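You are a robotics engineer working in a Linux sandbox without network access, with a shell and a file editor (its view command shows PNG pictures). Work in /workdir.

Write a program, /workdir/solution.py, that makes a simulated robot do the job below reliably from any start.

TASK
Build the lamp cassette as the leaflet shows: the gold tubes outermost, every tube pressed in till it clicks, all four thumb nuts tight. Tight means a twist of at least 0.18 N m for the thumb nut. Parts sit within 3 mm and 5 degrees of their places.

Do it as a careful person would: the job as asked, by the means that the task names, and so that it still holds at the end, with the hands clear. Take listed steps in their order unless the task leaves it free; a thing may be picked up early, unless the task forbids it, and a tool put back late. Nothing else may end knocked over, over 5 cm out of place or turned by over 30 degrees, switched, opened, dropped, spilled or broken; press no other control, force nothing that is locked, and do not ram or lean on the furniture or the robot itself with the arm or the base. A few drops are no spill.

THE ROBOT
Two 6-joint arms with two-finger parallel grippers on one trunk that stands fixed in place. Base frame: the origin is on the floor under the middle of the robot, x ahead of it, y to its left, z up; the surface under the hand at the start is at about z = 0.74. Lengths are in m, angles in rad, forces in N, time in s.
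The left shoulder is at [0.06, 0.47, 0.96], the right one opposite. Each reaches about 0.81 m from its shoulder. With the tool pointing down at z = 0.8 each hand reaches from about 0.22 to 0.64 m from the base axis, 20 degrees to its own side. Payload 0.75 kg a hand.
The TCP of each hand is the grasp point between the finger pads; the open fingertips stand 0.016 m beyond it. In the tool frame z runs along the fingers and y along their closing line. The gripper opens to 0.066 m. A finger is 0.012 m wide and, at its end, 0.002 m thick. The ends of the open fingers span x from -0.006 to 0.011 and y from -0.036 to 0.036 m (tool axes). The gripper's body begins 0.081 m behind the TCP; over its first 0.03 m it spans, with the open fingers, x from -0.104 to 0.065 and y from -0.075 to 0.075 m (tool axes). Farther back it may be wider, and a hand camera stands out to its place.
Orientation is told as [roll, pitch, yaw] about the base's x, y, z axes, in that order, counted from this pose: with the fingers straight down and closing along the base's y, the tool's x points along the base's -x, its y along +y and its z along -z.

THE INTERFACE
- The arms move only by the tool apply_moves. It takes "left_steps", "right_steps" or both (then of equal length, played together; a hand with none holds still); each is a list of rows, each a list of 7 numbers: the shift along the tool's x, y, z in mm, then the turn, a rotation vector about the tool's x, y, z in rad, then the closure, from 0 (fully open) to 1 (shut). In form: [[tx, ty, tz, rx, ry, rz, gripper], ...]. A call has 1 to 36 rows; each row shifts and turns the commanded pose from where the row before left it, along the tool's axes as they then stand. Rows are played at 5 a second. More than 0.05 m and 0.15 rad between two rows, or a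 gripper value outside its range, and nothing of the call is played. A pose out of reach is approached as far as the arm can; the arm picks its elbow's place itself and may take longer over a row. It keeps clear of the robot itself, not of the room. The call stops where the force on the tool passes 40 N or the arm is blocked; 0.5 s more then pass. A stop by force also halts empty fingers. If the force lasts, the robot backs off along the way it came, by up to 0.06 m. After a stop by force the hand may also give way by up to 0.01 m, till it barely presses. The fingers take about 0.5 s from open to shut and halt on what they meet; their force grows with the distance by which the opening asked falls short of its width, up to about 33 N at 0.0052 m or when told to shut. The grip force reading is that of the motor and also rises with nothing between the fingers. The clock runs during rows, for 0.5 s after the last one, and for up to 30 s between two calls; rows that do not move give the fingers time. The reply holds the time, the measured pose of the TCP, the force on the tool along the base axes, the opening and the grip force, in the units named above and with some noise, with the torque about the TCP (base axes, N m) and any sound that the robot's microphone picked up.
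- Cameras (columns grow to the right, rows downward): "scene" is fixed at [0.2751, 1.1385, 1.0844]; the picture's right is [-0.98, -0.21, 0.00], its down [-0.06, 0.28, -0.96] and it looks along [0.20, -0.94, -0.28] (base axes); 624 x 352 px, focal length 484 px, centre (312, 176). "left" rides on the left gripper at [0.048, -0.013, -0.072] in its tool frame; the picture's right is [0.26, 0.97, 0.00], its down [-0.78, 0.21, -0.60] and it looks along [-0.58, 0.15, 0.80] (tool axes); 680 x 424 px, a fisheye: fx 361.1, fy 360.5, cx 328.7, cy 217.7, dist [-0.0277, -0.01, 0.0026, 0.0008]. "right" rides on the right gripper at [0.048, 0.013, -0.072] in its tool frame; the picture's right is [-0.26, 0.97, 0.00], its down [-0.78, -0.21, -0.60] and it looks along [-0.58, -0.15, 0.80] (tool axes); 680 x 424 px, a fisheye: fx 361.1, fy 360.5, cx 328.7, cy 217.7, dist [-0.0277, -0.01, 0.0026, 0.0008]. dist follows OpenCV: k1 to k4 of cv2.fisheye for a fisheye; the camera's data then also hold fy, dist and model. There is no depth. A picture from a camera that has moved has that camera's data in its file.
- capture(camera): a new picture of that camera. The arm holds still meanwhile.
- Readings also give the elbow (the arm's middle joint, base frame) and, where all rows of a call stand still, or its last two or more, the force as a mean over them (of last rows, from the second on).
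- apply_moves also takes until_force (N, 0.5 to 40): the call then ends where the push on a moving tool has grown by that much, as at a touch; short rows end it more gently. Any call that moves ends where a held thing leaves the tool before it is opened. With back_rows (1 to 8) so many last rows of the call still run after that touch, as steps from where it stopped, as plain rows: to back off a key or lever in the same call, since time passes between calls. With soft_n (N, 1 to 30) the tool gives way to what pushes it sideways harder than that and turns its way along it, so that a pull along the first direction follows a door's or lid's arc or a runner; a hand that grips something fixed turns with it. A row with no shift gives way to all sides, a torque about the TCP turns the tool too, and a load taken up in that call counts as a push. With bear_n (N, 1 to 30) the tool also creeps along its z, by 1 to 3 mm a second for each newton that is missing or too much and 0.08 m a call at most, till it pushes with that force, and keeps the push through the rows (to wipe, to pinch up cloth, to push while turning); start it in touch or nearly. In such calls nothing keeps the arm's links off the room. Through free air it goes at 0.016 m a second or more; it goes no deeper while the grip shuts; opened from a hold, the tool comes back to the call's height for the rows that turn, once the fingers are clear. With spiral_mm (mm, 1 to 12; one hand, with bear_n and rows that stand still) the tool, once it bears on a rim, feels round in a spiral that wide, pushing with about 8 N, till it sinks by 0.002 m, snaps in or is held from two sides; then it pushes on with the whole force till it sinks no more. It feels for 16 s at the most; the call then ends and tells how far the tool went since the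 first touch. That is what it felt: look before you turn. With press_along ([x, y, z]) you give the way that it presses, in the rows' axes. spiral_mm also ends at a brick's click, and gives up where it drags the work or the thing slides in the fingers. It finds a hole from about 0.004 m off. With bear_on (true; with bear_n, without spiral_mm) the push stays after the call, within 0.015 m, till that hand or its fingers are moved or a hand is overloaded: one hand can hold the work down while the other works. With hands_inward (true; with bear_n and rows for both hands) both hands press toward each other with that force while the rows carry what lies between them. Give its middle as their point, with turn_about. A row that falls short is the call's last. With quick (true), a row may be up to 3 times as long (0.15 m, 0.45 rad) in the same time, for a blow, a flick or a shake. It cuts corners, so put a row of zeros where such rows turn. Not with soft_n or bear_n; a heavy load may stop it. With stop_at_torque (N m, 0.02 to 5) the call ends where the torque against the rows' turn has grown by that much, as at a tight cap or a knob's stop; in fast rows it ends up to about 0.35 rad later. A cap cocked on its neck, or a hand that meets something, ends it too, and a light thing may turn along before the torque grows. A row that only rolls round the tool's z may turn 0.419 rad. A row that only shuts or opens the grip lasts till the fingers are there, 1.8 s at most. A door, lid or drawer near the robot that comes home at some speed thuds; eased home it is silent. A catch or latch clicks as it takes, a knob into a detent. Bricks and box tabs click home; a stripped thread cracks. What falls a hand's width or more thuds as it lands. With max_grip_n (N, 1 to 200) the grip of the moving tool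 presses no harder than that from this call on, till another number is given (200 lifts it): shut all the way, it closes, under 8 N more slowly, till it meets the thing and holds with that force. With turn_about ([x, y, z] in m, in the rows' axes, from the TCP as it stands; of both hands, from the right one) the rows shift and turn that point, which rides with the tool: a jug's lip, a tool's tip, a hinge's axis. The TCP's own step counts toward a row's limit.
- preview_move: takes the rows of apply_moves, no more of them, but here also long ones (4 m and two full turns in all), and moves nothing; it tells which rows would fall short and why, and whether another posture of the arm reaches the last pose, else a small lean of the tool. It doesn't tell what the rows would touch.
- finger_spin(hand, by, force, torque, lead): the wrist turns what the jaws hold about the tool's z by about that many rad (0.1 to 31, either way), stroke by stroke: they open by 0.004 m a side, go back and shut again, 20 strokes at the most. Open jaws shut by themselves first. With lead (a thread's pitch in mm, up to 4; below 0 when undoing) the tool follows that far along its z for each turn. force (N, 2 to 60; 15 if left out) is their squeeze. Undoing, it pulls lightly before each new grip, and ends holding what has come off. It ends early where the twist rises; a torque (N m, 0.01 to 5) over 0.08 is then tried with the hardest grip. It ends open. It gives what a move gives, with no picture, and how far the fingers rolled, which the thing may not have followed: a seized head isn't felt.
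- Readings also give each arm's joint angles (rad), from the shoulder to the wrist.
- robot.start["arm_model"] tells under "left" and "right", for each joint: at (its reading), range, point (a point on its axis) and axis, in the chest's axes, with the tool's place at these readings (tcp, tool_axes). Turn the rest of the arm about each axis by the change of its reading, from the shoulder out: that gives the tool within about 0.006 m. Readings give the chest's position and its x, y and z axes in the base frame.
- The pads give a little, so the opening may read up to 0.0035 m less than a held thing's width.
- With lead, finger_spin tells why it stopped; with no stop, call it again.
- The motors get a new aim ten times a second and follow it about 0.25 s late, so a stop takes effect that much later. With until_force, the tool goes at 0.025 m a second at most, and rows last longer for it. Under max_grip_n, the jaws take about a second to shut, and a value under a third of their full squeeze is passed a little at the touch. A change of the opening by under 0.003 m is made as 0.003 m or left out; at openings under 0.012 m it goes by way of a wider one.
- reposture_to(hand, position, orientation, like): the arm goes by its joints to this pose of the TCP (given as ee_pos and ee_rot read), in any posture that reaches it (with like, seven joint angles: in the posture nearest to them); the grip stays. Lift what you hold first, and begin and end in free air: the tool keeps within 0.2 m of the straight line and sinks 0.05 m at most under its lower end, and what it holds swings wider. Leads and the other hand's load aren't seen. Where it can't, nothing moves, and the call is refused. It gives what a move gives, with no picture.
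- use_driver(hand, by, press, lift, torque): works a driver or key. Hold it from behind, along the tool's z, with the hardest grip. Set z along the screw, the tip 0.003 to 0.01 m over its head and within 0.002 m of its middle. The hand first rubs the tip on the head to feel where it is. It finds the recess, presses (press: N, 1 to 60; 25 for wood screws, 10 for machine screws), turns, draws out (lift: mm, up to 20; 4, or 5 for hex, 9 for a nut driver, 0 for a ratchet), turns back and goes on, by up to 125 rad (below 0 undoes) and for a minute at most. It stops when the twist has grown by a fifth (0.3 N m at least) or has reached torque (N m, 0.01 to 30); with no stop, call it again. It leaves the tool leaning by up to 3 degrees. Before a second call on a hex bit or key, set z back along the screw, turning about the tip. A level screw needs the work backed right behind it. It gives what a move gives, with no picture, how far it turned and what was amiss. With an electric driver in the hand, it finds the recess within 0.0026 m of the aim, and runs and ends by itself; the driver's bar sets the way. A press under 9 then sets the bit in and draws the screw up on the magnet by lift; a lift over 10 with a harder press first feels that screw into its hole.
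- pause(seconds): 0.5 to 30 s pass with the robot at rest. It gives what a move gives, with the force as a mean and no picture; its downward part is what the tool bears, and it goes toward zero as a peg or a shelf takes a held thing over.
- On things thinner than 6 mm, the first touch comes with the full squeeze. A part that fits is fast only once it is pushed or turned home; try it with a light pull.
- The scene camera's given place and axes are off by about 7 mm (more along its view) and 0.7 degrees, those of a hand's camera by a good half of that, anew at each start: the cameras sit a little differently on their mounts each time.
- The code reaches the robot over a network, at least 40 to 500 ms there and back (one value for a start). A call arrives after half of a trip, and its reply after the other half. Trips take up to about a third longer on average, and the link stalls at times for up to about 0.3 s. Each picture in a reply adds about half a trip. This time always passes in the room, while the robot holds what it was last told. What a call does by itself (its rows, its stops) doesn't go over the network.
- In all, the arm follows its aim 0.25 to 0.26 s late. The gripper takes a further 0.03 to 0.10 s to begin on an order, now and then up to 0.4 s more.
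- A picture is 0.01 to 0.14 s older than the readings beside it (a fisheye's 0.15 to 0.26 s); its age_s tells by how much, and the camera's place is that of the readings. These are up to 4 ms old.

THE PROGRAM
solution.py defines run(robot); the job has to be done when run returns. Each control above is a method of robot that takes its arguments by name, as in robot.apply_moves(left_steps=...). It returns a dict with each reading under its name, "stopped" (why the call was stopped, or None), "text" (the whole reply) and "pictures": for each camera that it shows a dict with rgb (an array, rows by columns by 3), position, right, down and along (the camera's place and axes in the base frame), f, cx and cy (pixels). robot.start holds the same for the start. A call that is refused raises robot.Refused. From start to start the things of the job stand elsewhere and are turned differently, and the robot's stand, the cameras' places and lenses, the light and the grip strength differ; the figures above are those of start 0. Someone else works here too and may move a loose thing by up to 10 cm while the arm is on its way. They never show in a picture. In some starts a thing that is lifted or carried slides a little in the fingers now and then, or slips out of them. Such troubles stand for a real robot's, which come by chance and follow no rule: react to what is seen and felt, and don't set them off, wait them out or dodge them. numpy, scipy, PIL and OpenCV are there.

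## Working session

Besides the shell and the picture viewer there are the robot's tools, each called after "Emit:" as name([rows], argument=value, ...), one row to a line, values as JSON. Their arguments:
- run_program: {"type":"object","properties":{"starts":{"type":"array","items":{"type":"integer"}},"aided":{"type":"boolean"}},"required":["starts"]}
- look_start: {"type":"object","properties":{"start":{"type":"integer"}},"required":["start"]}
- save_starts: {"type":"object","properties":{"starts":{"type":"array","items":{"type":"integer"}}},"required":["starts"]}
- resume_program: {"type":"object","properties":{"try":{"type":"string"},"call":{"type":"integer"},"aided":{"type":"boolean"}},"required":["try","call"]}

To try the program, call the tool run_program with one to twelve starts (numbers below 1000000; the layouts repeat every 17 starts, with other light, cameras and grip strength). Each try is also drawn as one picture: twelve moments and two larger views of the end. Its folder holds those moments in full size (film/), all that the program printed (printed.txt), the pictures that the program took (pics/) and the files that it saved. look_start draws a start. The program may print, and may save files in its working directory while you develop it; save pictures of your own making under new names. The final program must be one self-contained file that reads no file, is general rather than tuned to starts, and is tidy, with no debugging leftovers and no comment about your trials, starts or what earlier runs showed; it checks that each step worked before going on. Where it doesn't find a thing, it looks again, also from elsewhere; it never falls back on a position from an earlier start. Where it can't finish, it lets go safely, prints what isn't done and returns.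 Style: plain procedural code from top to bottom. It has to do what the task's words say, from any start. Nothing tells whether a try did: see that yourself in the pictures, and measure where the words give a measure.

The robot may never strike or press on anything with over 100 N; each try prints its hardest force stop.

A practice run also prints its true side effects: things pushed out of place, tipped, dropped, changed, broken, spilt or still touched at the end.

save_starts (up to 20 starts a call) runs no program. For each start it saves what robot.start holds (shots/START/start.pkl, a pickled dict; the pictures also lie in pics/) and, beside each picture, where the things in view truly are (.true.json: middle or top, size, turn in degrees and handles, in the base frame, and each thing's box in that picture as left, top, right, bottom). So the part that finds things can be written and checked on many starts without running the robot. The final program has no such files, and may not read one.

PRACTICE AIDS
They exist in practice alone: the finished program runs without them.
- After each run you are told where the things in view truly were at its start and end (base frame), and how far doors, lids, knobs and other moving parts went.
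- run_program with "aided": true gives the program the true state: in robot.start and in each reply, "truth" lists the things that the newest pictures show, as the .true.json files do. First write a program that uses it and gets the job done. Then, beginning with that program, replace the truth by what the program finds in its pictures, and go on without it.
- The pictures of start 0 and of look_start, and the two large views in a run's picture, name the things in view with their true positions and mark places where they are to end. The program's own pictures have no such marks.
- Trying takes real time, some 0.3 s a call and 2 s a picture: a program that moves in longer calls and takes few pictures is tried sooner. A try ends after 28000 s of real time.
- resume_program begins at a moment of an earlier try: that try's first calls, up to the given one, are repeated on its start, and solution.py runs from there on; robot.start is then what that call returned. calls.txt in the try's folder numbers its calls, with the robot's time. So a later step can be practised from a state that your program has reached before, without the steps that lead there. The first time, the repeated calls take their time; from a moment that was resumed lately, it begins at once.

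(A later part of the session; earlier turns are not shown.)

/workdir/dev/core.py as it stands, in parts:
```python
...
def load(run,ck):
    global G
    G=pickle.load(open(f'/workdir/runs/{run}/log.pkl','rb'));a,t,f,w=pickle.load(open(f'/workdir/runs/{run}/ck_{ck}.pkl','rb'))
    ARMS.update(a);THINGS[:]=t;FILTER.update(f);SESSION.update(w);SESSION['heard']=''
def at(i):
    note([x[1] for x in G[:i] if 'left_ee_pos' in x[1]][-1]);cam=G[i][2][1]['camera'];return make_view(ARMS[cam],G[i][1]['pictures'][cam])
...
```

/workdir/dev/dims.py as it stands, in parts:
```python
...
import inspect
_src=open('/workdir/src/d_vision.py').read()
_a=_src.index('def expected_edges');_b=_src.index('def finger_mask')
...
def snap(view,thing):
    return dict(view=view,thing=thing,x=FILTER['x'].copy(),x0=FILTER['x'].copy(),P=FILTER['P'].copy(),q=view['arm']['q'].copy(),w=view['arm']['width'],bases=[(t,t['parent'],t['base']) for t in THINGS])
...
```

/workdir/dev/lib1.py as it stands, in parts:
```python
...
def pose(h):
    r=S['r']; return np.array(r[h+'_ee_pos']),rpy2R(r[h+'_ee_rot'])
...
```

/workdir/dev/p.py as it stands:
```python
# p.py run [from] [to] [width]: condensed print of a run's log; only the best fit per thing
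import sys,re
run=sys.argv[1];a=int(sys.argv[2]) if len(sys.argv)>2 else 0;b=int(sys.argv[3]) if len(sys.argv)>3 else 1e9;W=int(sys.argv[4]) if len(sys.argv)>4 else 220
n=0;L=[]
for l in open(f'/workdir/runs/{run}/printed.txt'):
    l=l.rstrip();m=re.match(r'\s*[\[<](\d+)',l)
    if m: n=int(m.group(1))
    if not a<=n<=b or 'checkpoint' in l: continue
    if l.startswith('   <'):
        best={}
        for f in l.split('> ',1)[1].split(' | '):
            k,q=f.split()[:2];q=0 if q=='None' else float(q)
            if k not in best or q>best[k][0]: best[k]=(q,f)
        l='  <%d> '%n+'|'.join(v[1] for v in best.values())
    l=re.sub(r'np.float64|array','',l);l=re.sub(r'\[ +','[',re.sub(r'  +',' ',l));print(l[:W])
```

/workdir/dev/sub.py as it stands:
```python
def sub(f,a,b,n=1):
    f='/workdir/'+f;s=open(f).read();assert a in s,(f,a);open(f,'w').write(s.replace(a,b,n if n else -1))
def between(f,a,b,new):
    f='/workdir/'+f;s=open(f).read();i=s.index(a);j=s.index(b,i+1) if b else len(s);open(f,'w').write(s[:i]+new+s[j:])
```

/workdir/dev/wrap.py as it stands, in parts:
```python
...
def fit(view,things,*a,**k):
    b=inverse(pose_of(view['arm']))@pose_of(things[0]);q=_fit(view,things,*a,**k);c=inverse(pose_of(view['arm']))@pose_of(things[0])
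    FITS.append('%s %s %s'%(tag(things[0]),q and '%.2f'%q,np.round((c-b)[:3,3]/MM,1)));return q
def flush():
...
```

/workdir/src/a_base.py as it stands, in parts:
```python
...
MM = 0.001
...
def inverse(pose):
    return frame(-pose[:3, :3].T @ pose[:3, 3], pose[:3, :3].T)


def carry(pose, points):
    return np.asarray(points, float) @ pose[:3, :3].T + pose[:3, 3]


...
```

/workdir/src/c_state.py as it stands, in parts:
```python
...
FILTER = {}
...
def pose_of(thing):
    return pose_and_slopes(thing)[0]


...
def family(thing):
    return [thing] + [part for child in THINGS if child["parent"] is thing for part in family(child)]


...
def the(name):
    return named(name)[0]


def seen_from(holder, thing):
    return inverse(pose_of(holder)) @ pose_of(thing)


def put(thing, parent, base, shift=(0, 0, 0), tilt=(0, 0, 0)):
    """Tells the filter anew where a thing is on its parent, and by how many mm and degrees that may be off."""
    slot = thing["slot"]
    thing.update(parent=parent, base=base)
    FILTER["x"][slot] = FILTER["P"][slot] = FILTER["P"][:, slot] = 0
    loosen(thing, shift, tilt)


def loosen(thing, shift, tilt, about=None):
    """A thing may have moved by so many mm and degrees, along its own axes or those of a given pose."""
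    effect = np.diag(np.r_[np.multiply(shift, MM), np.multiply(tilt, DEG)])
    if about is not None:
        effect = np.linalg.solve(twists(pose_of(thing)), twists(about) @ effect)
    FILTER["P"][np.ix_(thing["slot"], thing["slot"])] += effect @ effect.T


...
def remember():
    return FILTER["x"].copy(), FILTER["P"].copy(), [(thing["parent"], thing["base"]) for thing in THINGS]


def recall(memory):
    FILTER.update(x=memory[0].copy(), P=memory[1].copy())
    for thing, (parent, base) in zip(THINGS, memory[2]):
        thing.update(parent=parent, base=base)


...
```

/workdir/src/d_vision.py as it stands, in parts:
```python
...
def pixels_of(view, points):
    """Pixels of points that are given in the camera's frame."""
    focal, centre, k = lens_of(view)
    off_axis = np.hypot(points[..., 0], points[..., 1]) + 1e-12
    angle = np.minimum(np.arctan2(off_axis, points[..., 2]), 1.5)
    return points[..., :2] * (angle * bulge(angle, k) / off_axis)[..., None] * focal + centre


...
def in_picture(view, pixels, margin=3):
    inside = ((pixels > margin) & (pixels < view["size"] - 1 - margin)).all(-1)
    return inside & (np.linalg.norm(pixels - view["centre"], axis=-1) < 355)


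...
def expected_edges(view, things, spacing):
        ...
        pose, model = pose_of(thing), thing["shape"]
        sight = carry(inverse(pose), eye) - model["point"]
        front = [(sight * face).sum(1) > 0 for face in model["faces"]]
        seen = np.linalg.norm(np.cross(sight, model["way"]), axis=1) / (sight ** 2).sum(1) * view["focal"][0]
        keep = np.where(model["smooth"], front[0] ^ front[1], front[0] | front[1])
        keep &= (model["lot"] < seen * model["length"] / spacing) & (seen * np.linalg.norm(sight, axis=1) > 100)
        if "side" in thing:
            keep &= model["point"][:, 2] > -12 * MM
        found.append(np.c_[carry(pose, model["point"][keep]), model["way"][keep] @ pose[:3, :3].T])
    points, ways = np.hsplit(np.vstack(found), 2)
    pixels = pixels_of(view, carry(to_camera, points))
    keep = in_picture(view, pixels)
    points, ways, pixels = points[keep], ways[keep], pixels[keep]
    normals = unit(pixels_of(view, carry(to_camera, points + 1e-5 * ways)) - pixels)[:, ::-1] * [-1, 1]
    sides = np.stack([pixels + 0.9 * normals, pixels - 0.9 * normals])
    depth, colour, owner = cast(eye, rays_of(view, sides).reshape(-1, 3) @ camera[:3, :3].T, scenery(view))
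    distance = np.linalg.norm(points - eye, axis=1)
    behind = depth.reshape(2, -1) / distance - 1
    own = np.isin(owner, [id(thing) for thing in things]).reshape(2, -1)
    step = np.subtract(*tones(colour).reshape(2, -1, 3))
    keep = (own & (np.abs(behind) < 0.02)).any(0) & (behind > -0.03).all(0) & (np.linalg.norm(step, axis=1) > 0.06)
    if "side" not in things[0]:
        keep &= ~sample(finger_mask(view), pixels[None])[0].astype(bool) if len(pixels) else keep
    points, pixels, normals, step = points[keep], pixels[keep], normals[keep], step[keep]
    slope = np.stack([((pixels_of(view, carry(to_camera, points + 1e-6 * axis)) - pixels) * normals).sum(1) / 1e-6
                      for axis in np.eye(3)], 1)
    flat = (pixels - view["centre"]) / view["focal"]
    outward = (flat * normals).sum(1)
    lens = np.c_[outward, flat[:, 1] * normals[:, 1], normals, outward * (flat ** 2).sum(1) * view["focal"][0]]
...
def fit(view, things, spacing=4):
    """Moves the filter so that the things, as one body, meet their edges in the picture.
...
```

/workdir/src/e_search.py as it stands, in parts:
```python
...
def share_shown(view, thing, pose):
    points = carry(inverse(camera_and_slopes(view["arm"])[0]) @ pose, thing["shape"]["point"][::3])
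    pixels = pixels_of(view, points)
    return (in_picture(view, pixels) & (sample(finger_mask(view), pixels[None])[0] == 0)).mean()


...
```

```bash
cd /workdir && cat dev/ov.py && python3 dev/ov.py 039_start33 v/a.png 13 17 20 43
```

```text
# ov.py run out idx... : overlay the logged estimates on logged pictures
exec(open('/workdir/dev/core.py').read())
run,out=sys.argv[1:3];idx=[int(a) for a in sys.argv[3:]]
G=pickle.load(open(f'runs/{run}/log.pkl','rb'));S,a,t=pickle.load(open(f'runs/{run}/snap.pkl','rb'));ims=[];ARMS.update(a)
for i in idx:
    e=G[i];cam=e[2][1]['camera'];arm=ARMS[cam];s=S[i];arm['width']=s['width'][cam];n=len(s['x']);FILTER.update(x=s['x'].copy(),P=np.eye(n)*1e-9)
    v=make_view(arm,e[1]['pictures'][cam]);FILTER['x']=s['x'].copy();THINGS[:]=t
    for th,(n,p) in zip(THINGS,s['T']): th.update(parent=None,base=p);FILTER['x'][th['slot']]=0
    im=canvas(v,float(os.environ.get('SC',1.25)))
    for th in THINGS:
        if os.environ.get('RAW') or th['base'] is None: continue
        try: px,nr,st,sl=expected_edges(v,[th],5)
        except Exception: continue
        if len(px): pl,sc=edge_candidates(v,px,nr,st,4);dots(im,v,px,agreement(pl,sc,np.zeros(len(px)),1.0).max(1))
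    im=im[::-1,::-1].copy();cv2.putText(im,str(i),(5,20),0,0.7,(0,255,255),2);ims.append(im)
sheet(ims,min(len(ims),int(os.environ.get('COLS',2))),out,False)
```

View /workdir/v/a.png

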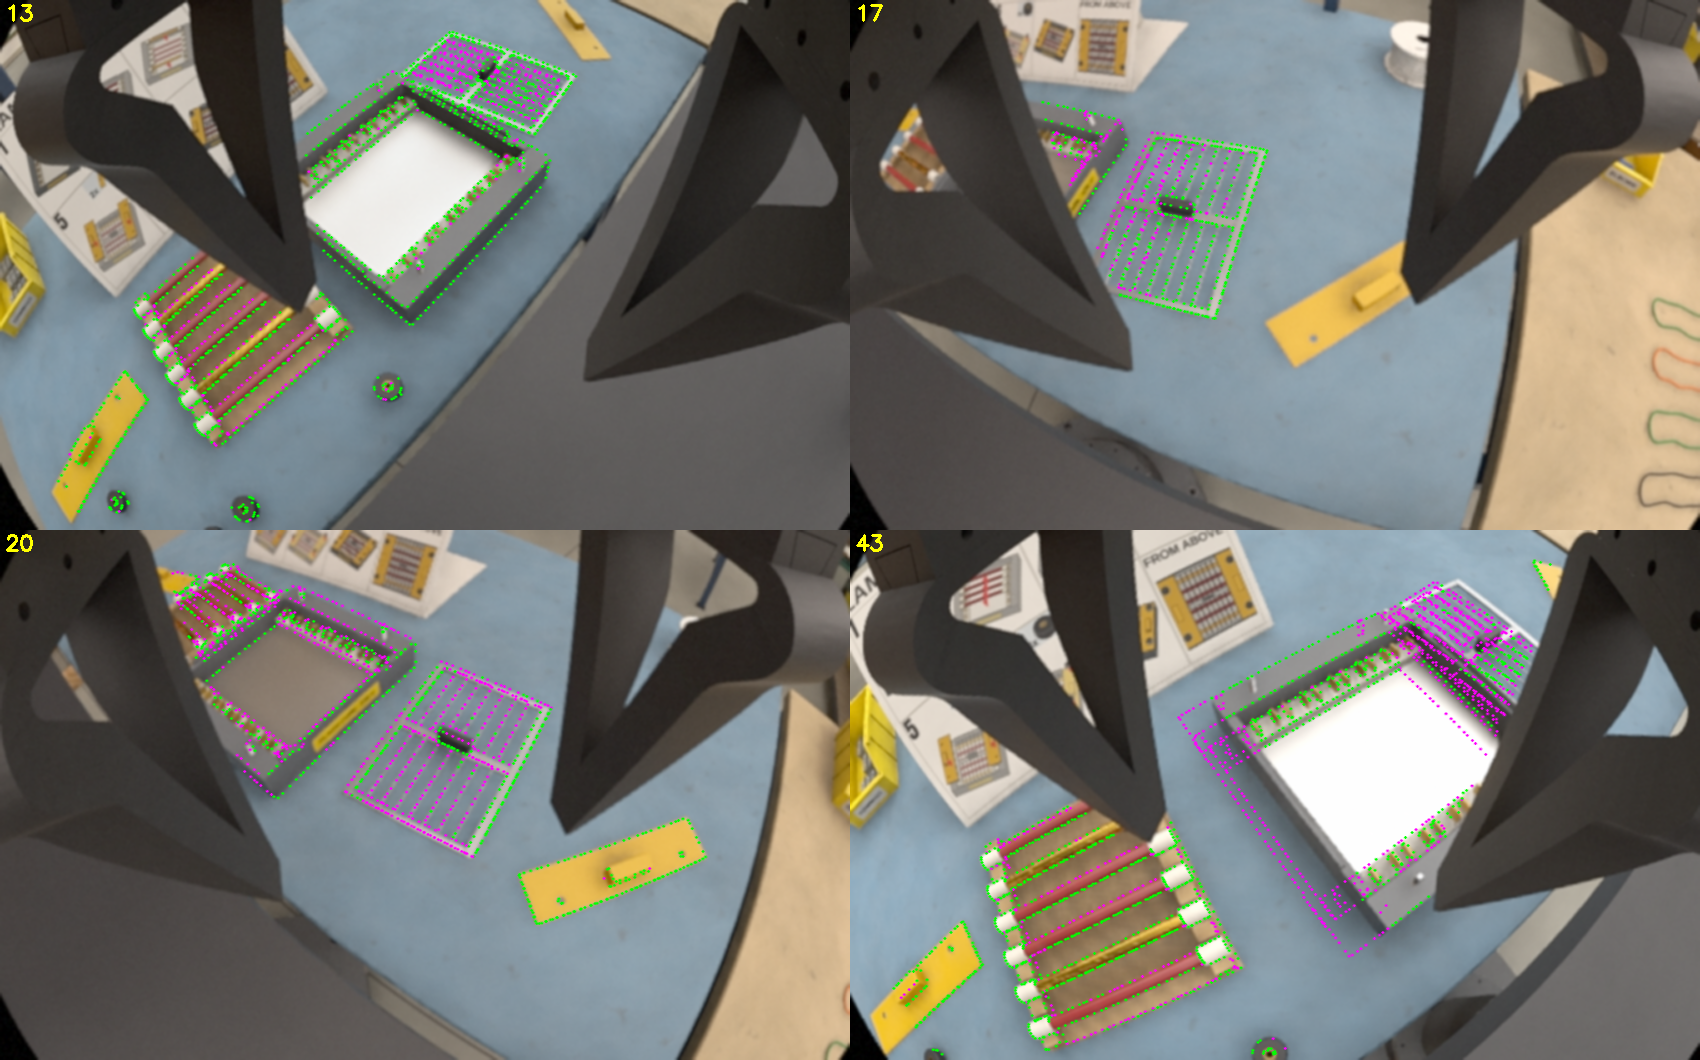

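```bash
cd /workdir && cat > dev/q1.py <<'E'
import pickle,re,sys,numpy as np,collections
for run in sys.argv[1:]:
    G=pickle.load(open(f'runs/{run}/log.pkl','rb'));L=open(f'runs/{run}/printed.txt').read().split('\n')
    a=[int(re.match(r'\[(\d+)',l).group(1)) for l in L if '===== bring' in l or '===== sort' in l]
    print(run,[ (i,np.round(G[i][1]['left_ft_force']).tolist(),bool(G[i][1]['stopped'])) for i in range(a[0],a[1]) if 'left_ft_force' in G[i][1] and (np.linalg.norm(G[i][1]['left_ft_force'])>23 or G[i][1]['stopped'])])
    Q=collections.defaultdict(list)
    for l in L:
        if l.startswith('   <'):
            best={}
            for f in l.split('> ',1)[1].split(' | '):
                k,q=f.split()[:2]
                if q!='None': best[k]=max(best.get(k,0),float(q))
            for k,q in best.items(): Q[k.rstrip('0123456789')].append(q)
    for k,q in Q.items(): print('   %-8s n=%3d'%(k,len(q)),np.round(np.percentile(q,[0,2,5,10,25,50,90]),2))
E
python3 dev/q1.py 037_start17 037_start26 037_start29 037_start33; grep -h shove runs/037_start*/printed.txt | grep -v '^   ' | head -5 | cut -c1-200
```

```text
037_start17 [(60, [-4.0, 3.0, 26.0], False), (95, [18.0, -18.0, -8.0], False), (96, [-12.0, 14.0, 2.0], True), (104, [19.0, -18.0, -8.0], False), (105, [-10.0, 11.0, 1.0], True), (113, [16.0, -17.0, -8.0], False), (114, [-8.0, 10.0, 1.0], True), (125, [15.0, -16.0, -8.0], False), (126, [26.0, -8.0, -3.0], False), (135, [22.0, -12.0, -6.0], False)]
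   finger   n= 36 [0.25 0.65 0.86 0.9  0.94 0.98 1.  ]
   housing  n=158 [0.09 0.67 0.68 0.71 0.76 0.81 0.88]
   nut      n=116 [0.74 0.75 0.78 0.83 0.9  0.94 0.99]
   cover    n= 38 [0.68 0.71 0.73 0.73 0.82 0.9  1.  ]
   cradle   n= 25 [0.71 0.71 0.71 0.71 0.78 0.86 0.96]
   guard    n= 18 [0.23 0.33 0.49 0.66 0.81 0.84 0.96]
   ruby     n= 36 [0.79 0.8  0.82 0.86 0.9  0.91 0.96]
   gold     n= 18 [0.89 0.89 0.9  0.9  0.91 0.92 0.97]
   studs    n=  5 [0.21 0.21 0.22 0.23 0.26 0.33 0.5 ]
037_start26 [(60, [-3.0, 2.0, 32.0], False), (71, [22.0, -19.0, -12.0], False), (72, [-11.0, 10.0, 2.0], True), (80, [18.0, -15.0, -10.0], False), (81, [-8.0, 8.0, 1.0], True), (89, [17.0, -13.0, -8.0], False), (90, [22.0, -6.0, 1.0], False)]
   finger   n= 35 [0.44 0.44 0.64 0.85 0.98 1.   1.  ]
   cover    n= 48 [0.03 0.11 0.25 0.62 0.85 0.96 1.  ]
   nut      n=117 [0.72 0.74 0.77 0.79 0.86 0.92 1.  ]
   guard    n= 20 [0.07 0.1  0.15 0.4  0.78 0.86 0.97]
   cradle   n= 33 [0.67 0.67 0.67 0.68 0.72 0.82 0.96]
   housing  n=173 [0.69 0.73 0.73 0.76 0.81 0.84 0.9 ]
   ruby     n= 36 [0.86 0.87 0.87 0.9  0.94 0.96 0.98]
   gold     n= 18 [0.91 0.91 0.92 0.92 0.93 0.96 0.99]
   studs    n=  9 [0.46 0.5  0.55 0.64 0.76 0.78 0.97]
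037_start29 [(47, [29.0, 7.0, 0.0], False)]
   finger   n= 17 [0.69 0.77 0.9  0.96 0.99 1.   1.  ]
   guard    n= 18 [0.14 0.17 0.22 0.44 0.77 0.88 0.95]
   cover    n= 33 [0.05 0.13 0.2  0.82 0.98 0.99 1.  ]
   nut      n= 66 [0.81 0.83 0.86 0.9  0.97 0.99 1.  ]
   cradle   n= 27 [0.78 0.79 0.8  0.82 0.86 0.88 0.95]
   housing  n=111 [0.68 0.69 0.71 0.72 0.73 0.78 0.9 ]
   ruby     n=126 [0.29 0.36 0.72 0.75 0.82 0.86 0.94]
037_start33 [(46, [15.0, -16.0, -9.0], False), (47, [24.0, -12.0, -3.0], False)]
   finger   n= 32 [0.69 0.81 0.9  0.92 0.97 1.   1.  ]
   cover    n= 39 [0.16 0.3  0.65 0.86 0.92 0.97 1.  ]
   nut      n= 93 [0.71 0.72 0.74 0.79 0.88 0.93 1.  ]
   housing  n=167 [0.22 0.73 0.76 0.79 0.85 0.87 0.91]
   cradle   n= 33 [0.65 0.69 0.72 0.72 0.74 0.82 0.93]
   guard    n= 17 [0.09 0.13 0.19 0.47 0.74 0.82 0.9 ]
   ruby     n= 36 [0.8  0.8  0.8  0.86 0.91 0.94 0.98]
   gold     n= 18 [0.89 0.89 0.89 0.9  0.92 0.96 0.98]
   studs    n=  3 [0.61 0.62 0.64 0.67 0.76 0.92 0.92]
[118 t=197] shove [-0.13 -0.   -0.  ] -> (array([419.74,  63.33]), np.float64(-1.1175091556308372)) true ([0.415, 0.069, 0.771], 180.0, 0)
[139 t=233] shove [-0.06 -0.   -0.  ] -> (array([367.2 ,  69.31]), np.float64(-0.3315461510829488)) true ([0.362, 0.075, 0.771], -180.0, 0)
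[1303 t=1856] shove [-0.  -0.1 -0. ] -> (array([361.3 ,  63.83]), np.float64(3.842858346011013)) true ([0.354, 0.075, 0.771], -176.0, 0)
[1333 t=1901] shove [-0.   -0.12 -0.  ] -> (array([363.32,  54.5 ]), np.float64(3.006900785349548)) true ([0.358, 0.064, 0.771], -176.0, 0)
[1363 t=1946] shove [-0.  -0.1 -0. ] -> (array([363.52,  53.46]), np.float64(2.821237892387)) true ([0.358, 0.062, 0.771], -176.0, 0)
```

```bash
cd /workdir && python3 dev/p.py 037_start17 725 910 190 | head -70
```

```text
 <725> nut8 0.93 [-0.1 0. 0.1]|housing0 0.91 [0.2 -0.5 0.1]|studs4 None [0. 0. 0.]
[725 t=1024] inspect_seat True err [0.34 -0.02 20.85 0.08 -0.24 0. ]
 <727> nut8 0.94 [-0.4 0.1 0.4]|housing0 0.91 [-0.2 0.1 -0. ]|studs4 None [0. 0. 0.]
[727 t=1026] inspect_seat True err [0.26 0.21 20.28 0.05 -0.34 0. ]
[736 t=1036] sink from err [0.4 -0.46 16.58 -0.15 0.12 0. ] dz [-2. -4.5 -5.7 -8.1 -9.5 -9.5 -9.5] dxy [0.9 1.1 1. ] to err [-0.71 -0.04 7.05 -0.28 0.45 0. ]
 <738> nut8 0.93 [0.1 0. 0.1]|housing0 0.90 [0.2 0.1 -0. ]|studs4 None [0. 0. 0.]
[738 t=1038] inspect_seat True err [-0.63 -0.46 7. -0.03 0.38 0. ]
 <742> housing0 0.92 [-0.8 -0.2 0.5]|nut8 0.94 [-0.4 0.2 -0.3]
[742 t=1043] place nut8 True (([-0.06, -0.21, 6.23, 0. , -0.01]), ([0.471, 0.156, 0.803], 5.0, 0))
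[742 t=1043] ===== install ['nut', 'studs6']
[742 t=1043] plan_part cost 0.4 left nut9 lean -5 width 25 shift None
 <746> finger 0.99 [0. -0. 0.]|nut9 0.99 [-1. -1.1 -1.3]
 <750> finger 0.99 [0. 0. 0.]|nut9 0.96 [1.2 0. 0.4]
 <756> nut9 0.93 [0.5 -0.3 0.2]
[756 t=1062] take nut9 True width 24.3 in hand [0.36 -0.19 0.38 0.22 0.76 -0.05]
 <760> nut9 0.90 [-0.3 0.1 0.4]|housing0 0.76 [5.9 -0.3 0. ]|studs6 None [0. 0. 0.]
[760 t=1069] inspect_seat True err [-1.8 5. 57.97 0.16 0.25 0. ]
 <764> nut9 0.94 [-0.3 -0. 0.7]|housing0 0.71 [0.7 0. -0.1]|studs6 None [0. 0. 0.]
[764 t=1074] inspect_seat True err [0.61 1.14 41.39 0.13 -0.32 -0. ]
 <768> nut9 0.95 [-0.1 0.1 0.6]|housing0 0.67 [0.7 0.2 0. ]|studs6 None [0. 0. 0.]
[768 t=1078] inspect_seat True err [0.72 -0.3 20.14 -0.54 -0.07 0. ]
 <770> nut9 0.97 [-0. 0. 0.1]|housing0 0.67 [0.1 -0.1 -0.1]|studs6 None [0. 0. 0.]
[770 t=1080] inspect_seat True err [0.75 -0.62 19.53 -0.69 -0.13 0. ]
[776 t=1087] sink from err [-0.15 -0.03 16.93 -0. 0.13 -0. ] dz [-2.3 -3.8 -4.4 -4.5] dxy [0.2 0.1 0.5] to err [-0.76 -0.07 12.48 0.16 0.16 0. ]
[783 t=1095] sink from err [0.23 0.76 17.12 0.03 -0.03 -0. ] dz [-2.6 -4.2 -4.9 -4.8 -4.9] dxy [0.3 0.4 0.6] to err [-0.49 1.55 12.22 0.53 0.07 0. ]
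[789 t=1102] sink from err [-0.79 0.35 16.4 -0.09 -0.05 0. ] dz [-2.2 -3.7 -4.5 -4.4] dxy [0.3 0.3 0.5] to err [-1.3 0.32 11.96 0.13 -0. 0. ]
[796 t=1110] sink from err [0.55 -1.04 16.63 0.15 -0.11 -0. ] dz [-2.5 -3.9 -4.7 -4.7 -4.9] dxy [0.4 0.1 0.1] to err [-0.25 0.12 11.73 0.53 0.07 0. ]
[803 t=1117] sink from err [0.24 0.92 16.41 -0.1 0. 0. ] dz [-2.3 -3.6 -4.8 -4.8 -5. ] dxy [0.2 0.1 0.2] to err [-0.26 1.86 11.4 0.28 0.18 0. ]
[810 t=1125] sink from err [-1.09 -1.21 16.42 0.02 -0.02 -0. ] dz [-2.1 -3.7 -4.9 -5.9 -6.2] dxy [0. 0.2 0.3] to err [-1.3 -1.71 10.27 0.13 0. 0. ]
 <814> nut9 0.96 [1.9 0.1 -0.4]|housing0 0.67 [0. -0. 0.1]|studs6 None [0. 0. 0.]
[814 t=1129] inspect_seat True err [1.12 -1.94 21.89 -8.06 -2. 0.26]
 <818> nut9 0.97 [-0.2 -0.1 0.2]|housing0 0.68 [0.8 0. -0.3]|studs6 None [0. 0. 0.]
[818 t=1134] inspect_seat True err [0.15 0.27 20.48 0.09 -0.32 -0. ]
[824 t=1141] sink from err [2.04 -0.01 16.53 0. -0.04 -0. ] dz [-2.8 -4.2 -4.2 -4.1] dxy [0.4 0.9 0.9] to err [1.11 -0.14 12.4 0.23 0. 0. ]
[830 t=1148] sink from err [-1.29 0.78 16.26 0.24 -0.15 -0. ] dz [-2.3 -3.7 -3.9 -4. ] dxy [0.3 0.1 0.2] to err [-1.58 1.11 12.31 0.41 -0.11 -0. ]
[837 t=1156] sink from err [0.09 -2.06 16.53 -0.09 0.11 -0. ] dz [-2.1 -3.7 -4.3 -4.6 -5.2] dxy [0.3 0.3 0.3] to err [-0.96 -2.51 11.3 0.07 0.25 0. ]
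[844 t=1163] sink from err [1.41 1.63 16.43 0.01 -0.05 -0. ] dz [-2.3 -3.7 -4.7 -4.6 -4.5] dxy [0.7 0.7 0.9] to err [0.46 1.87 11.94 0.38 0.13 0. ]
[851 t=1171] sink from err [-1.88 -0.73 16.55 0.12 -0.02 0. ] dz [-2.1 -4.4 -4.7 -4.7 -4.7] dxy [0.8 0.6 0.7] to err [-2.14 -0.12 11.9 0.23 0. 0. ]
[858 t=1179] sink from err [1.82 -0.86 16.8 -0.17 -0.07 0. ] dz [-2.2 -3.8 -4.8 -4.8 -4.9] dxy [0.5 0.4 0.7] to err [0.59 -0.13 11.9 0.15 0.1 0. ]
 <862> nut9 0.97 [0.9 -0. -0.5]|housing0 0.68 [-0.5 -0. -0.3]|studs6 None [0. 0. 0.]
[862 t=1183] inspect_seat True err [0.28 0. 21.62 -1.16 -0.29 0.01]
 <864> nut9 0.97 [0.7 0. -0.2]|housing0 0.68 [0.1 -0. -0.1]|studs6 None [0. 0. 0.]
[864 t=1185] inspect_seat True err [0.42 -0.66 21.07 -2.02 -0.52 0.02]
[871 t=1193] sink from err [-0.76 1.76 16.65 -0.23 0.06 0. ] dz [-2. -3.5 -4.9 -5. -5. ] dxy [0.2 0.2 0.3] to err [-1.27 2.47 11.66 0.16 0.19 0. ]
[878 t=1201] sink from err [-0.87 -2.25 16.38 0.08 -0.18 -0. ] dz [-2.1 -3.4 -4.7 -6.3 -6.4] dxy [0.1 0.4 0.7] to err [-1.05 -3.05 9.99 -0.04 -0.2 -0. ]
[885 t=1209] sink from err [2.41 0.81 16.4 0.07 0.01 0. ] dz [-2.1 -3.6 -4.8 -4.8 -4.8] dxy [0.3 0.8 0.8] to err [1.61 1.06 11.57 0.22 0.15 0. ]
[892 t=1217] sink from err [-1.85 0.6 16.66 -0.05 -0.09 0. ] dz [-2.3 -3.8 -5.2 -5.2 -5.5] dxy [0.3 0.6 0.6] to err [-3.07 1.43 11.18 0.32 0.09 0. ]
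[899 t=1224] sink from err [0.39 -1.94 16.34 -0.15 -0.13 0. ] dz [-1.8 -3.3 -4.3 -5.9 -6.1] dxy [0.6 0.8 1.3] to err [-0.17 -2.68 10.25 0.18 -0.01 0. ]
[906 t=1232] sink from err [1.02 1.69 16.91 0.13 0.02 0. ] dz [-2.6 -4. -5.6 -5.7 -5.7] dxy [0.2 0.3 0.4] to err [0.43 1.91 11.17 0.22 0.14 0. ]
[906 t=1232] place nut9 False (([0.43, 1.91, 11.17, 0.03, 0.3 ]), ([0.25, 0.151, 0.821], 178.0, 3))
 <910> nut9 0.99 [1.5 0.2 -0.7]|housing0 0.79 [0.7 -1.3 -1. ]|studs6 None [0. 0. 0.]
[910 t=1236] inspect_seat True err [0.24 1.18 58.96 -6.56 -1.32 0.15]
```

```bash
cd /workdir && for s in 17 26 33; do echo "== $s"; grep -E '=====' runs/037_start$s/printed.txt | awk '{printf "%s ", $1} END {print ""}'; grep -E '\] (place|take) ' runs/037_start$s/printed.txt | sed -E 's/array|np.float64//g; s/  +/ /g' | cut -c1-150 | awk 'NR%1==0' | grep -E 'place' ; tail -1 runs/037_start$s/printed.txt; done
```

```text
== 17
[0 [38 [139 [142 [186 [233 [282 [327 [373 [419 [469 [570 [621 [699 [742 [936 [979 [1076 [1174 [1273 
[186 t=297] place ruby14 True (([ 0.62, -0.28, 0.04, -0. , 0. ]), ([0.362, 0.024, 0.768], 0.0, 11))
[233 t=360] place ruby16 True (([ 0.52, -0.26, 0.06, -0.01, 0. ]), ([0.362, 0.058, 0.768], 0.0, 11))
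[282 t=424] place ruby13 True (([ 0.53, -0.31, 0.06, -0. , 0. ]), ([0.362, 0.092, 0.768], 0.0, 10))
[327 t=485] place ruby11 True (([0.43, 0.09, 0.02, 0.01, 0. ]), ([0.361, 0.126, 0.768], 0.0, 12))
[373 t=546] place gold15 True (([ 0.41, -0.35, 0.11, 0.01, -15.68]), ([0.362, -0.01, 0.768], 0.0, 2))
[419 t=607] place gold12 True (([ 0.3 , 0.07, 0.01, -0. , 0. ]), ([0.361, 0.16, 0.768], 0.0, 11))
[469 t=676] place guard2 True (([-1.43, 1.08, 1.84, -0.48, 1.46]), ([0.362, 0.076, 0.793], 1.0, 0))
[523 t=751] place cover3 False (([-0.05, 0.17, -1.11, -0.31, -4.05]), ([0.459, 0.077, 0.795], 1.0, 0))
[570 t=811] place cover3 True (([-0.03, -1.91, 1.85, -0.7 , -1.82]), ([0.46, 0.075, 0.795], 0.0, 0))
[621 t=887] place cover5 True (([-0.02, 0.48, -0.52, 0.04, 0.02]), ([0.263, 0.074, 0.795], -179.0, 0))
[699 t=989] place nut10 True (([-0.28, 0.16, 6.78, -0.02, -0.01]), ([0.472, -0.004, 0.803], -10.0, 0))
[742 t=1043] place nut8 True (([-0.06, -0.21, 6.23, 0. , -0.01]), ([0.471, 0.156, 0.803], 5.0, 0))
[906 t=1232] place nut9 False (([ 0.43, 1.91, 11.17, 0.03, 0.3 ]), ([0.25, 0.151, 0.821], 178.0, 3))
[936 t=1265] place nut9 True (([-0.4 , -0.87, 5.5 , 0. , -0.01]), ([0.251, 0.154, 0.803], 177.0, 0))
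[979 t=1322] place nut7 True (([-0.51, -0.26, 6.05, -0. , -0. ]), ([0.252, -0.006, 0.803], 179.0, 0))
calls 1425 pictures 215 real 2086 cpu 54
== 26
[0 [38 [94 [97 [141 [184 [233 [275 [319 [361 [535 [715 [773 [830 [882 [927 [970 [1066 [1201 [1299 
[141 t=191] place ruby14 True (([ 0.59, -0.32, 0.04, -0. , 0. ]), ([0.373, 0.077, 0.768], 2.0, 11))
[184 t=239] place ruby13 True (([ 0.5 , -0.26, -0. , 0.01, 0. ]), ([0.372, 0.111, 0.768], 2.0, 11))
[233 t=294] place ruby11 True (([ 0.42, -0.15, -0.04, 0. , 0. ]), ([0.37, 0.145, 0.768], 2.0, 11))
[275 t=341] place ruby16 True (([ 0.44, -0.01, -0.03, 0.01, 0. ]), ([0.369, 0.179, 0.768], 2.0, 11))
[319 t=390] place gold15 True (([ 0.79, -0.31, 0.04, -0. , 0. ]), ([0.374, 0.043, 0.768], 2.0, 12))
[361 t=436] place gold12 True (([ 0.17, 0.16, -0.02, -0.02, 0. ]), ([0.368, 0.213, 0.768], 2.0, 11))
[535 t=674] place guard2 True (([-0.19, 0.95, 0.86, -0.12, 0.06]), ([0.397, 0.01, 0.793], -1.0, 0))
[715 t=910] place cover3 True (([0.12, 0.69, 0.18, 0.01, 0.02]), ([0.508, 0.057, 0.795], 2.0, 0))
[773 t=995] place cover5 True (([-0.14, -0.44, 0.19, -0.04, -0.01]), ([0.313, 0.051, 0.795], -179.0, 0))
[830 t=1062] place nut10 True (([-0.03, -0.5 , 6.22, 0.04, 0.01]), ([0.522, -0.024, 0.803], 134.0, 0))
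[882 t=1121] place nut9 True (([ 0.11, -0.04, 6.05, 0.01, 0. ]), ([0.518, 0.136, 0.803], -56.0, 0))
[927 t=1170] place nut7 True (([ 0.4 , 0.28, 6.11, -0.01, 0. ]), ([0.298, 0.13, 0.803], 161.0, 0))
[970 t=1217] place nut8 True (([ 0.04, 0.27, 6.17, 0. , -0. ]), ([0.302, -0.03, 0.803], -149.0, 0))
calls 1451 pictures 230 real 1988 cpu 63
== 33
[0 [38 [51 [54 [98 [141 [186 [237 [281 [325 [422 [646 [696 [772 [815 [860 [906 [992 [1083 [1174 
[98 t=127] place ruby13 True (([ 0.47, -0.08, 0.03, 0. , -0. ]), ([0.376, 0.026, 0.768], -1.0, 11))
[141 t=173] place ruby11 True (([ 0.45, -0.16, -0.02, -0.02, -0. ]), ([0.376, 0.06, 0.768], 0.0, 11))
[186 t=220] place ruby14 True (([ 0.35, -0.1 , -0.03, -0.02, -0. ]), ([0.377, 0.094, 0.768], 0.0, 11))
[237 t=273] place ruby16 True (([ 0.41, -0.21, -0.01, -0.01, -0. ]), ([0.377, 0.128, 0.768], -1.0, 11))
[281 t=320] place gold15 True (([-0.12, -0.48, -0.03, -0. , -0.01]), ([0.376, -0.008, 0.768], 179.0, 11))
[325 t=366] place gold12 True (([ 0.23, 0.19, -0. , -0.01, -0. ]), ([0.378, 0.162, 0.768], -1.0, 11))
[422 t=489] place guard2 True (([-0.11, 0.92, 0.93, -0.12, 0.14]), ([0.389, 0.015, 0.793], -2.0, 0))
[646 t=764] place cover5 True (([-0.01, -1.35, -0.17, -0.02, 0.01]), ([0.502, -0.068, 0.795], -4.0, 0))
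[696 t=824] place cover3 True (([ 0.05, -0.6 , -0.48, -0.02, -0.11]), ([0.307, -0.051, 0.795], 175.0, 0))
[772 t=930] place nut8 True (([ 0.14, -0.07, 6.05, -0.03, 0.02]), ([0.53, -0.002, 0.803], 99.0, 0))
[815 t=973] place nut10 True (([ 0.43, -0.05, 6.17, 0. , -0.01]), ([0.545, 0.158, 0.803], 166.0, 0))
[860 t=1019] place nut9 True (([-0.39, -0.07, 6.13, -0.01, -0. ]), ([0.326, 0.178, 0.803], 105.0, 0))
[906 t=1065] place nut7 True (([-0.26, 0.12, 6.08, -0.01, -0. ]), ([0.311, 0.019, 0.803], -109.0, 0))
calls 1326 pictures 218 real 1782 cpu 56
```

```bash
cd /workdir && python3 dev/p.py 037_start17 906 937 190 | head -30; python3 dev/ov.py 037_start17 v/a.png 770 814 922 932
```

```text
[906 t=1232] sink from err [1.02 1.69 16.91 0.13 0.02 0. ] dz [-2.6 -4. -5.6 -5.7 -5.7] dxy [0.2 0.3 0.4] to err [0.43 1.91 11.17 0.22 0.14 0. ]
[906 t=1232] place nut9 False (([0.43, 1.91, 11.17, 0.03, 0.3 ]), ([0.25, 0.151, 0.821], 178.0, 3))
 <910> nut9 0.99 [1.5 0.2 -0.7]|housing0 0.79 [0.7 -1.3 -1. ]|studs6 None [0. 0. 0.]
[910 t=1236] inspect_seat True err [0.24 1.18 58.96 -6.56 -1.32 0.15]
 <914> nut9 0.99 [-0. 0.1 0.1]|housing0 0.77 [1. -0.1 -0.4]|studs6 None [0. 0. 0.]
[914 t=1241] inspect_seat True err [0.19 1.67 42.59 -0.27 0.46 -0. ]
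 <918> nut9 0.98 [-0. -0.2 -0. ]|housing0 0.74 [0.7 0.2 -0.3]|studs6 None [0. 0. 0.]
[918 t=1245] inspect_seat True err [0.7 1.1 21.31 0.22 -0.49 -0. ]
 <920> nut9 0.98 [-0. -0.3 -0.2]|housing0 0.72 [-0. 0.1 -0.1]|studs6 None [0. 0. 0.]
[920 t=1247] inspect_seat True err [0.95 0.7 20.8 0.34 -0.73 -0. ]
[930 t=1259] sink from err [-0.11 -0.48 16.94 -0.25 -0.02 0. ] dz [-2.1 -3.8 -5.4 -8.2 -10.8 -12.9 -14.8 -14.8] dxy [0.2 0.5 0.8] to err [-0.75 -1.39 2.17 -0.25 -0.08 0. ]
 <932> nut9 0.99 [0.3 -0. -0. ]|housing0 0.75 [0.1 0. -0.2]|studs6 None [0. 0. 0.]
[932 t=1260] inspect_seat True err [-0.95 -0.37 2.48 -0.54 -0.19 0. ]
 <936> housing0 0.74 [-0.6 -0.3 0.1]|nut9 1.00 [0.7 1. 4.1]
[936 t=1265] place nut9 True (([-0.4 , -0.87, 5.5 , 0. , -0.01]), ([0.251, 0.154, 0.803], 177.0, 0))
[936 t=1265] ===== install ['nut', 'studs6']
[936 t=1265] plan_part cost 0.4 left nut7 lean -10 width 25 shift NoneTraceback (most recent call last):
  File "/workdir/dev/ov.py", line 6, in <module>
    e=G[i];cam=e[2][1]['camera'];arm=ARMS[cam];s=S[i];arm['width']=s['width'][cam];n=len(s['x']);FILTER.update(x=s['x'].copy(),P=np.eye(n)*1e-9)
               ~~~~~~~^^^^^^^^^^
KeyError: 'camera'
```

```bash
cd /workdir && sed -i "s/    e=G\[i\];cam=/    i=max(k for k in S if k<=i);e=G[i];cam=/" dev/ov.py && python3 dev/ov.py 037_start17 v/a.png 757 770 814 932
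```

```text
(no output)
```

View /workdir/v/a.png

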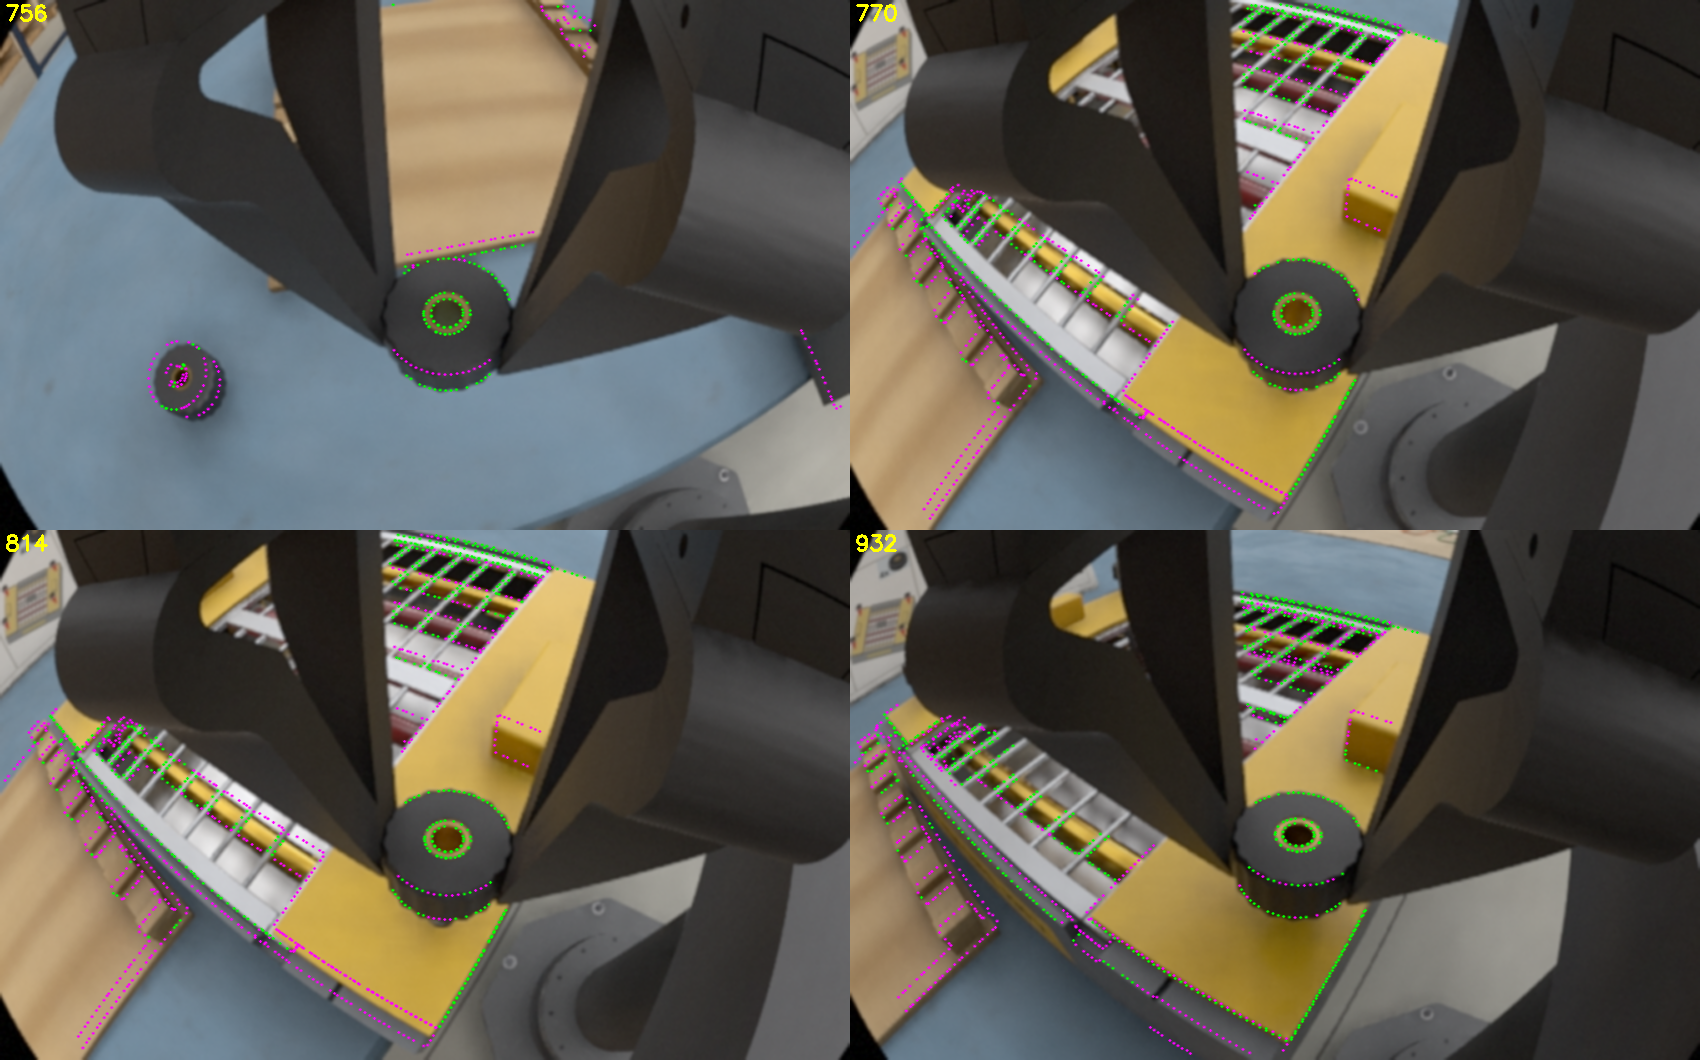

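```bash
cd /workdir && cat > dev/e1.py <<'E'
from sub import *
sub('src/d_vision.py',"""        found.append(np.c_[carry(pose, model["point"][keep]), model["way"][keep] @ pose[:3, :3].T])
    points, ways = np.hsplit(np.vstack(found), 2)
    pixels = pixels_of(view, carry(to_camera, points))
    keep = in_picture(view, pixels)
    points, ways, pixels = points[keep], ways[keep], pixels[keep]
""","""        found.append(np.c_[carry(pose, model["point"][keep]), model["way"][keep] @ pose[:3, :3].T, model["smooth"][keep]])
    found = np.vstack(found)
    pixels = pixels_of(view, carry(to_camera, found[:, :3]))
    keep = in_picture(view, pixels)
    points, ways, slack, pixels = found[keep, :3], found[keep, 3:6], 0.02 + 0.05 * found[keep, 6], pixels[keep]
""")
sub('src/d_vision.py',"""keep = (own & (np.abs(behind) < 0.02)).any(0) & (behind > -0.03).all(0) &""","""keep = (own & (np.abs(behind) < slack)).any(0) & (behind > -1.5 * slack).all(0) &""")
E
python3 dev/e1.py && cat > dev/s3.py <<'E'
# seats of the guard and covers, from wide views of the finished housing
exec(open('/workdir/dev/core.py').read())
run=sys.argv[1];load(run,17);S=pickle.load(open(f'runs/{run}/snap.pkl','rb'))[0]
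H=the('housing');kids=[t for t in family(H) if t['name'] in('guard','cover')];n=0
for i in sorted(S):
    if i<int(sys.argv[2]): continue
    FILTER['x']=S[i]['x'].copy();v=at(i);FILTER['x']=S[i]['x'].copy()
    if pose_of(v['arm'])[2,3]<0.9 or S[i]['T'][0][1] is None: continue
    put(H,None,S[i]['T'][0][1],(3,3,2),(1,1,1))
    for t in kids: put(t,t['parent'],t['base'])
    if share_shown(v,H,pose_of(H))<0.7: continue
    m=remember();q=fit(v,[H],2);o='%d %.2f '%(i,q)
    for t in kids:
        m2=remember();loosen(t,(1.5,1.5,1.5),(0,0,0.5));q=fit(v,[t],2);o+=' %s %s %s'%(t['name'],q and '%.2f'%q,(inverse(t['base'])@seen_from(t['parent'],t))[:3,3]/MM);recall(m2)
    recall(m);print(o);n+=1
    if n>5: break
E
python3 dev/s3.py 037_start17 980; python3 dev/s3.py 037_start26 980; python3 dev/s3.py 037_start33 910;  python3 dev/p.py 037_start29 50 140 170 | head -40
```

```text
1303 0.83  guard 0.98 [-2.47  0.22 -0.14] cover 0.97 [ 1.68 -0.95  0.91] cover 0.95 [-0.59  0.71 -0.3 ]
1333 0.86  guard 0.97 [-2.49  0.11  0.09] cover 0.98 [ 1.93 -1.18  0.86] cover 0.95 [-0.5   0.64  0.22]
1363 0.85  guard 0.98 [-2.43  0.12 -0.03] cover 0.98 [ 1.85 -1.22  0.78] cover 0.91 [-0.71  0.67 -0.02]
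1393 0.84  guard 0.98 [-2.58  0.08  0.04] cover 0.98 [ 1.92 -1.15  0.81] cover 0.90 [-0.87  0.67 -0.18]
1423 0.86  guard 0.97 [-2.55 -0.13  0.29] cover 0.98 [ 2.04 -0.99  0.99] cover 0.90 [-0.83  0.67  0.11]
1329 0.85  guard 0.97 [-2.46  1.27  0.32] cover 0.98 [1.7  0.07 1.11] cover 0.98 [-2.67 -1.81  0.89]
1359 0.88  guard 0.97 [-2.73  1.    0.69] cover 0.98 [ 1.85 -0.07  1.09] cover 0.97 [-3.4  -1.86  0.81]
1389 0.87  guard 0.97 [-2.65  0.68  0.6 ] cover 0.98 [1.97 0.1  0.96] cover 0.98 [-2.92 -1.79  1.21]
1419 0.87  guard 0.96 [-2.57  0.56  0.75] cover 0.98 [1.97 0.23 1.29] cover 0.97 [-2.98 -1.72  1.14]
1449 0.86  guard 0.96 [-2.65  0.26  0.59] cover 0.99 [1.93 0.04 1.06] cover 0.98 [-2.27 -1.73  1.53]
1204 0.83  guard 0.97 [ 0.25 -0.2   0.61] cover 0.97 [-0.85 -1.16  0.14] cover 1.00 [ 0.89 -0.41 -0.24]
1234 0.82  guard 0.97 [-0.46 -0.02  0.42] cover 0.98 [-0.22 -1.61 -0.  ] cover 0.98 [-0.18 -0.53 -0.68]
1264 0.81  guard 0.96 [-0.27 -0.14  0.51] cover 0.97 [-0.3  -1.46  0.11] cover 0.99 [ 0.22 -0.49 -0.46]
1294 0.81  guard 0.97 [ 0.03 -0.08  0.48] cover 0.97 [-0.62 -1.28  0.28] cover 1.00 [ 0.45 -0.37 -0.54]
1324 0.78  guard 0.40 [-0.93 -0.13  0.67] cover 0.19 [ 3.06 -1.28  1.58] cover 0.28 [-1.64 -0.32  0.92]
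 <52> housing0 0.87 [6.3 6.7 -0.4]
 <60> housing0 0.93 [1.4 -2.6 1.1]|cradle1 0.82 [-0.1 -0.9 -0.2]|guard2 0.92 [-2.1 1.5 -0.9]|cover3 0.99 [-0.2 0.3 -0.1]|nut7 0.97 [-0.3 0.4 0.2]|nut8 0.97 [-0.2 0.2 0. ]
[60 t=90] shove [0. 0.12 0. ] -> (([400.51, 159.93]), (104.30731534175709)) true ([0.406, 0.159, 0.771], -75.0, 0)
[60 t=90] ===== sort_tubes []
 <63> cradle1 0.89 [2.2 1.3 1.4]|cover3 1.00 [-0.5 -0. 0.1]|nut7 0.99 [-0.5 0.2 0.3]|nut8 0.96 [-0.4 -0. 0.1]|nut10 0.96 [-0.3 0. -0. ]
[63 t=94] sort_tubes ['ruby', 'gold', 'ruby', 'ruby', 'gold', 'ruby']
[63 t=94] ===== install ['ruby', 'housing0']
[63 t=94] plan_part cost 0.1 left ruby16 lean -0 width 11 shift None
 <67> finger 0.97 [-0. 0. 0.]|cradle1 0.97 [-4.1 -4.7 -0.1]|ruby16 0.94 [-0.1 -0.2 0. ]
 <71> finger 1.00 [0. -0. 0.]|cradle1 0.95 [0.2 0.4 0.1]|ruby16 0.77 [-0.1 0. 0. ]
 <77> ruby16 0.92 [-1. -0. -3.4]
[77 t=110] take ruby16 True width 10.6 in hand [-0.48 -0.04 -0.67 0.02 -0.05 0.09]
 <81> ruby16 0.65 [-2.3 -0. -1.4]|housing0 0.69 [-2.4 -0.1 -1.6]
[81 t=115] inspect_seat True err [1.53 1.78 46.75 0.1 -1.79 -0.02]
 <85> ruby16 0.93 [2.8 -0. -3.2]|housing0 0.73 [-0.5 0.1 0.3]
[85 t=119] inspect_seat True err [4.37 1.88 31.44 0.11 -0.63 0.09]
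 <89> ruby16 0.97 [1.4 -0.1 -1.3]|housing0 0.79 [-0.2 -0.3 -0.1]
[89 t=122] inspect_seat True err [1.94 0.57 11.72 0.25 -0.97 -0.2 ]
 <93> ruby16 0.95 [1.9 -0.1 -3.4]|housing0 0.80 [0.2 0. -0.2]
[93 t=125] inspect_seat True err [2.69 -0.28 15.29 -0.08 0.74 0.29]
[97 t=129] sink from err [1.4 -1.13 7.28 0.23 -0.18 -0.15] dz [-0.1 -0.1] dxy [0.1 0.1] to err [1.37 -1.2 7.16 0.22 -0.07 -0.16]
 [99 t=131 reposture_to] heard: snap
[101 t=132] sink from err [1.43 -0.85 7.41 -0.07 -0.19 -0.02] dz [-0.1 -0.1] dxy [0.1 0.1] to err [1.31 -0.92 7.31 -0.08 -0.19 0.09]
[105 t=136] sink from err [4.69 1.22 6.54 0.64 -0.94 0.53] dz [-0.4 -0.4] dxy [0.3 0.7] to err [3.97 1.37 6.08 0.62 -0.65 0.63]
[111 t=141] sink from err [4.57 2.56 4.8 0.52 -0.65 0.5 ] dz [-2.9 -3. -3. -3.1] dxy [1.3 1.3 1.3] to err [3.15 2.55 1.71 0.5 -0.23 0.64]
 <113> ruby16 0.90 [2. -0.1 -4.7]|housing0 0.75 [1.9 -2.2 1. ]
[113 t=142] inspect_seat True err [2.88 1.03 7. 0.46 -3.3 0.34]
 [115 t=145 apply_moves] heard: pop
[121 t=150] sink from err [0.1 -1.09 7.31 0.13 0.16 0.03] dz [-4.7 -4.8 -4.9 -4.9 -5. ] dxy [1.5 1.5 1.5] to err [-0.39 0.23 2.32 0.38 0.13 -0.02]
 <123> ruby16 0.92 [0.4 0.1 -2.5]|housing0 0.76 [1.6 -1.9 -0.4]
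[123 t=151] inspect_seat True err [-1.71 -0.95 4.23 0.05 -1.76 -0.57]
[128 t=157] sink from err [-2.26 -1.34 4.62 -0.13 0.43 -0.29] dz [-0. -0.1] dxy [0. 0.1] to err [-2.27 -1.4 4.49 -0.03 0.56 -0.14]
[136 t=164] forget ruby16
[136 t=164] inspect_seat False
[136 t=164] place ruby16 False False
 <139> housing0 0.91 [1. 5.1 -0.8]|cradle1 0.88 [-5.8 -0.6 -1.7]|guard2 0.94 [-3.7 2.8 -2.2]|cover3 0.99 [-0.5 0.2 -0. ]|nut7 0.97 [-0.1 0.1 -0. ]|nut8 0.97 [-0.1 -0. -0.
```

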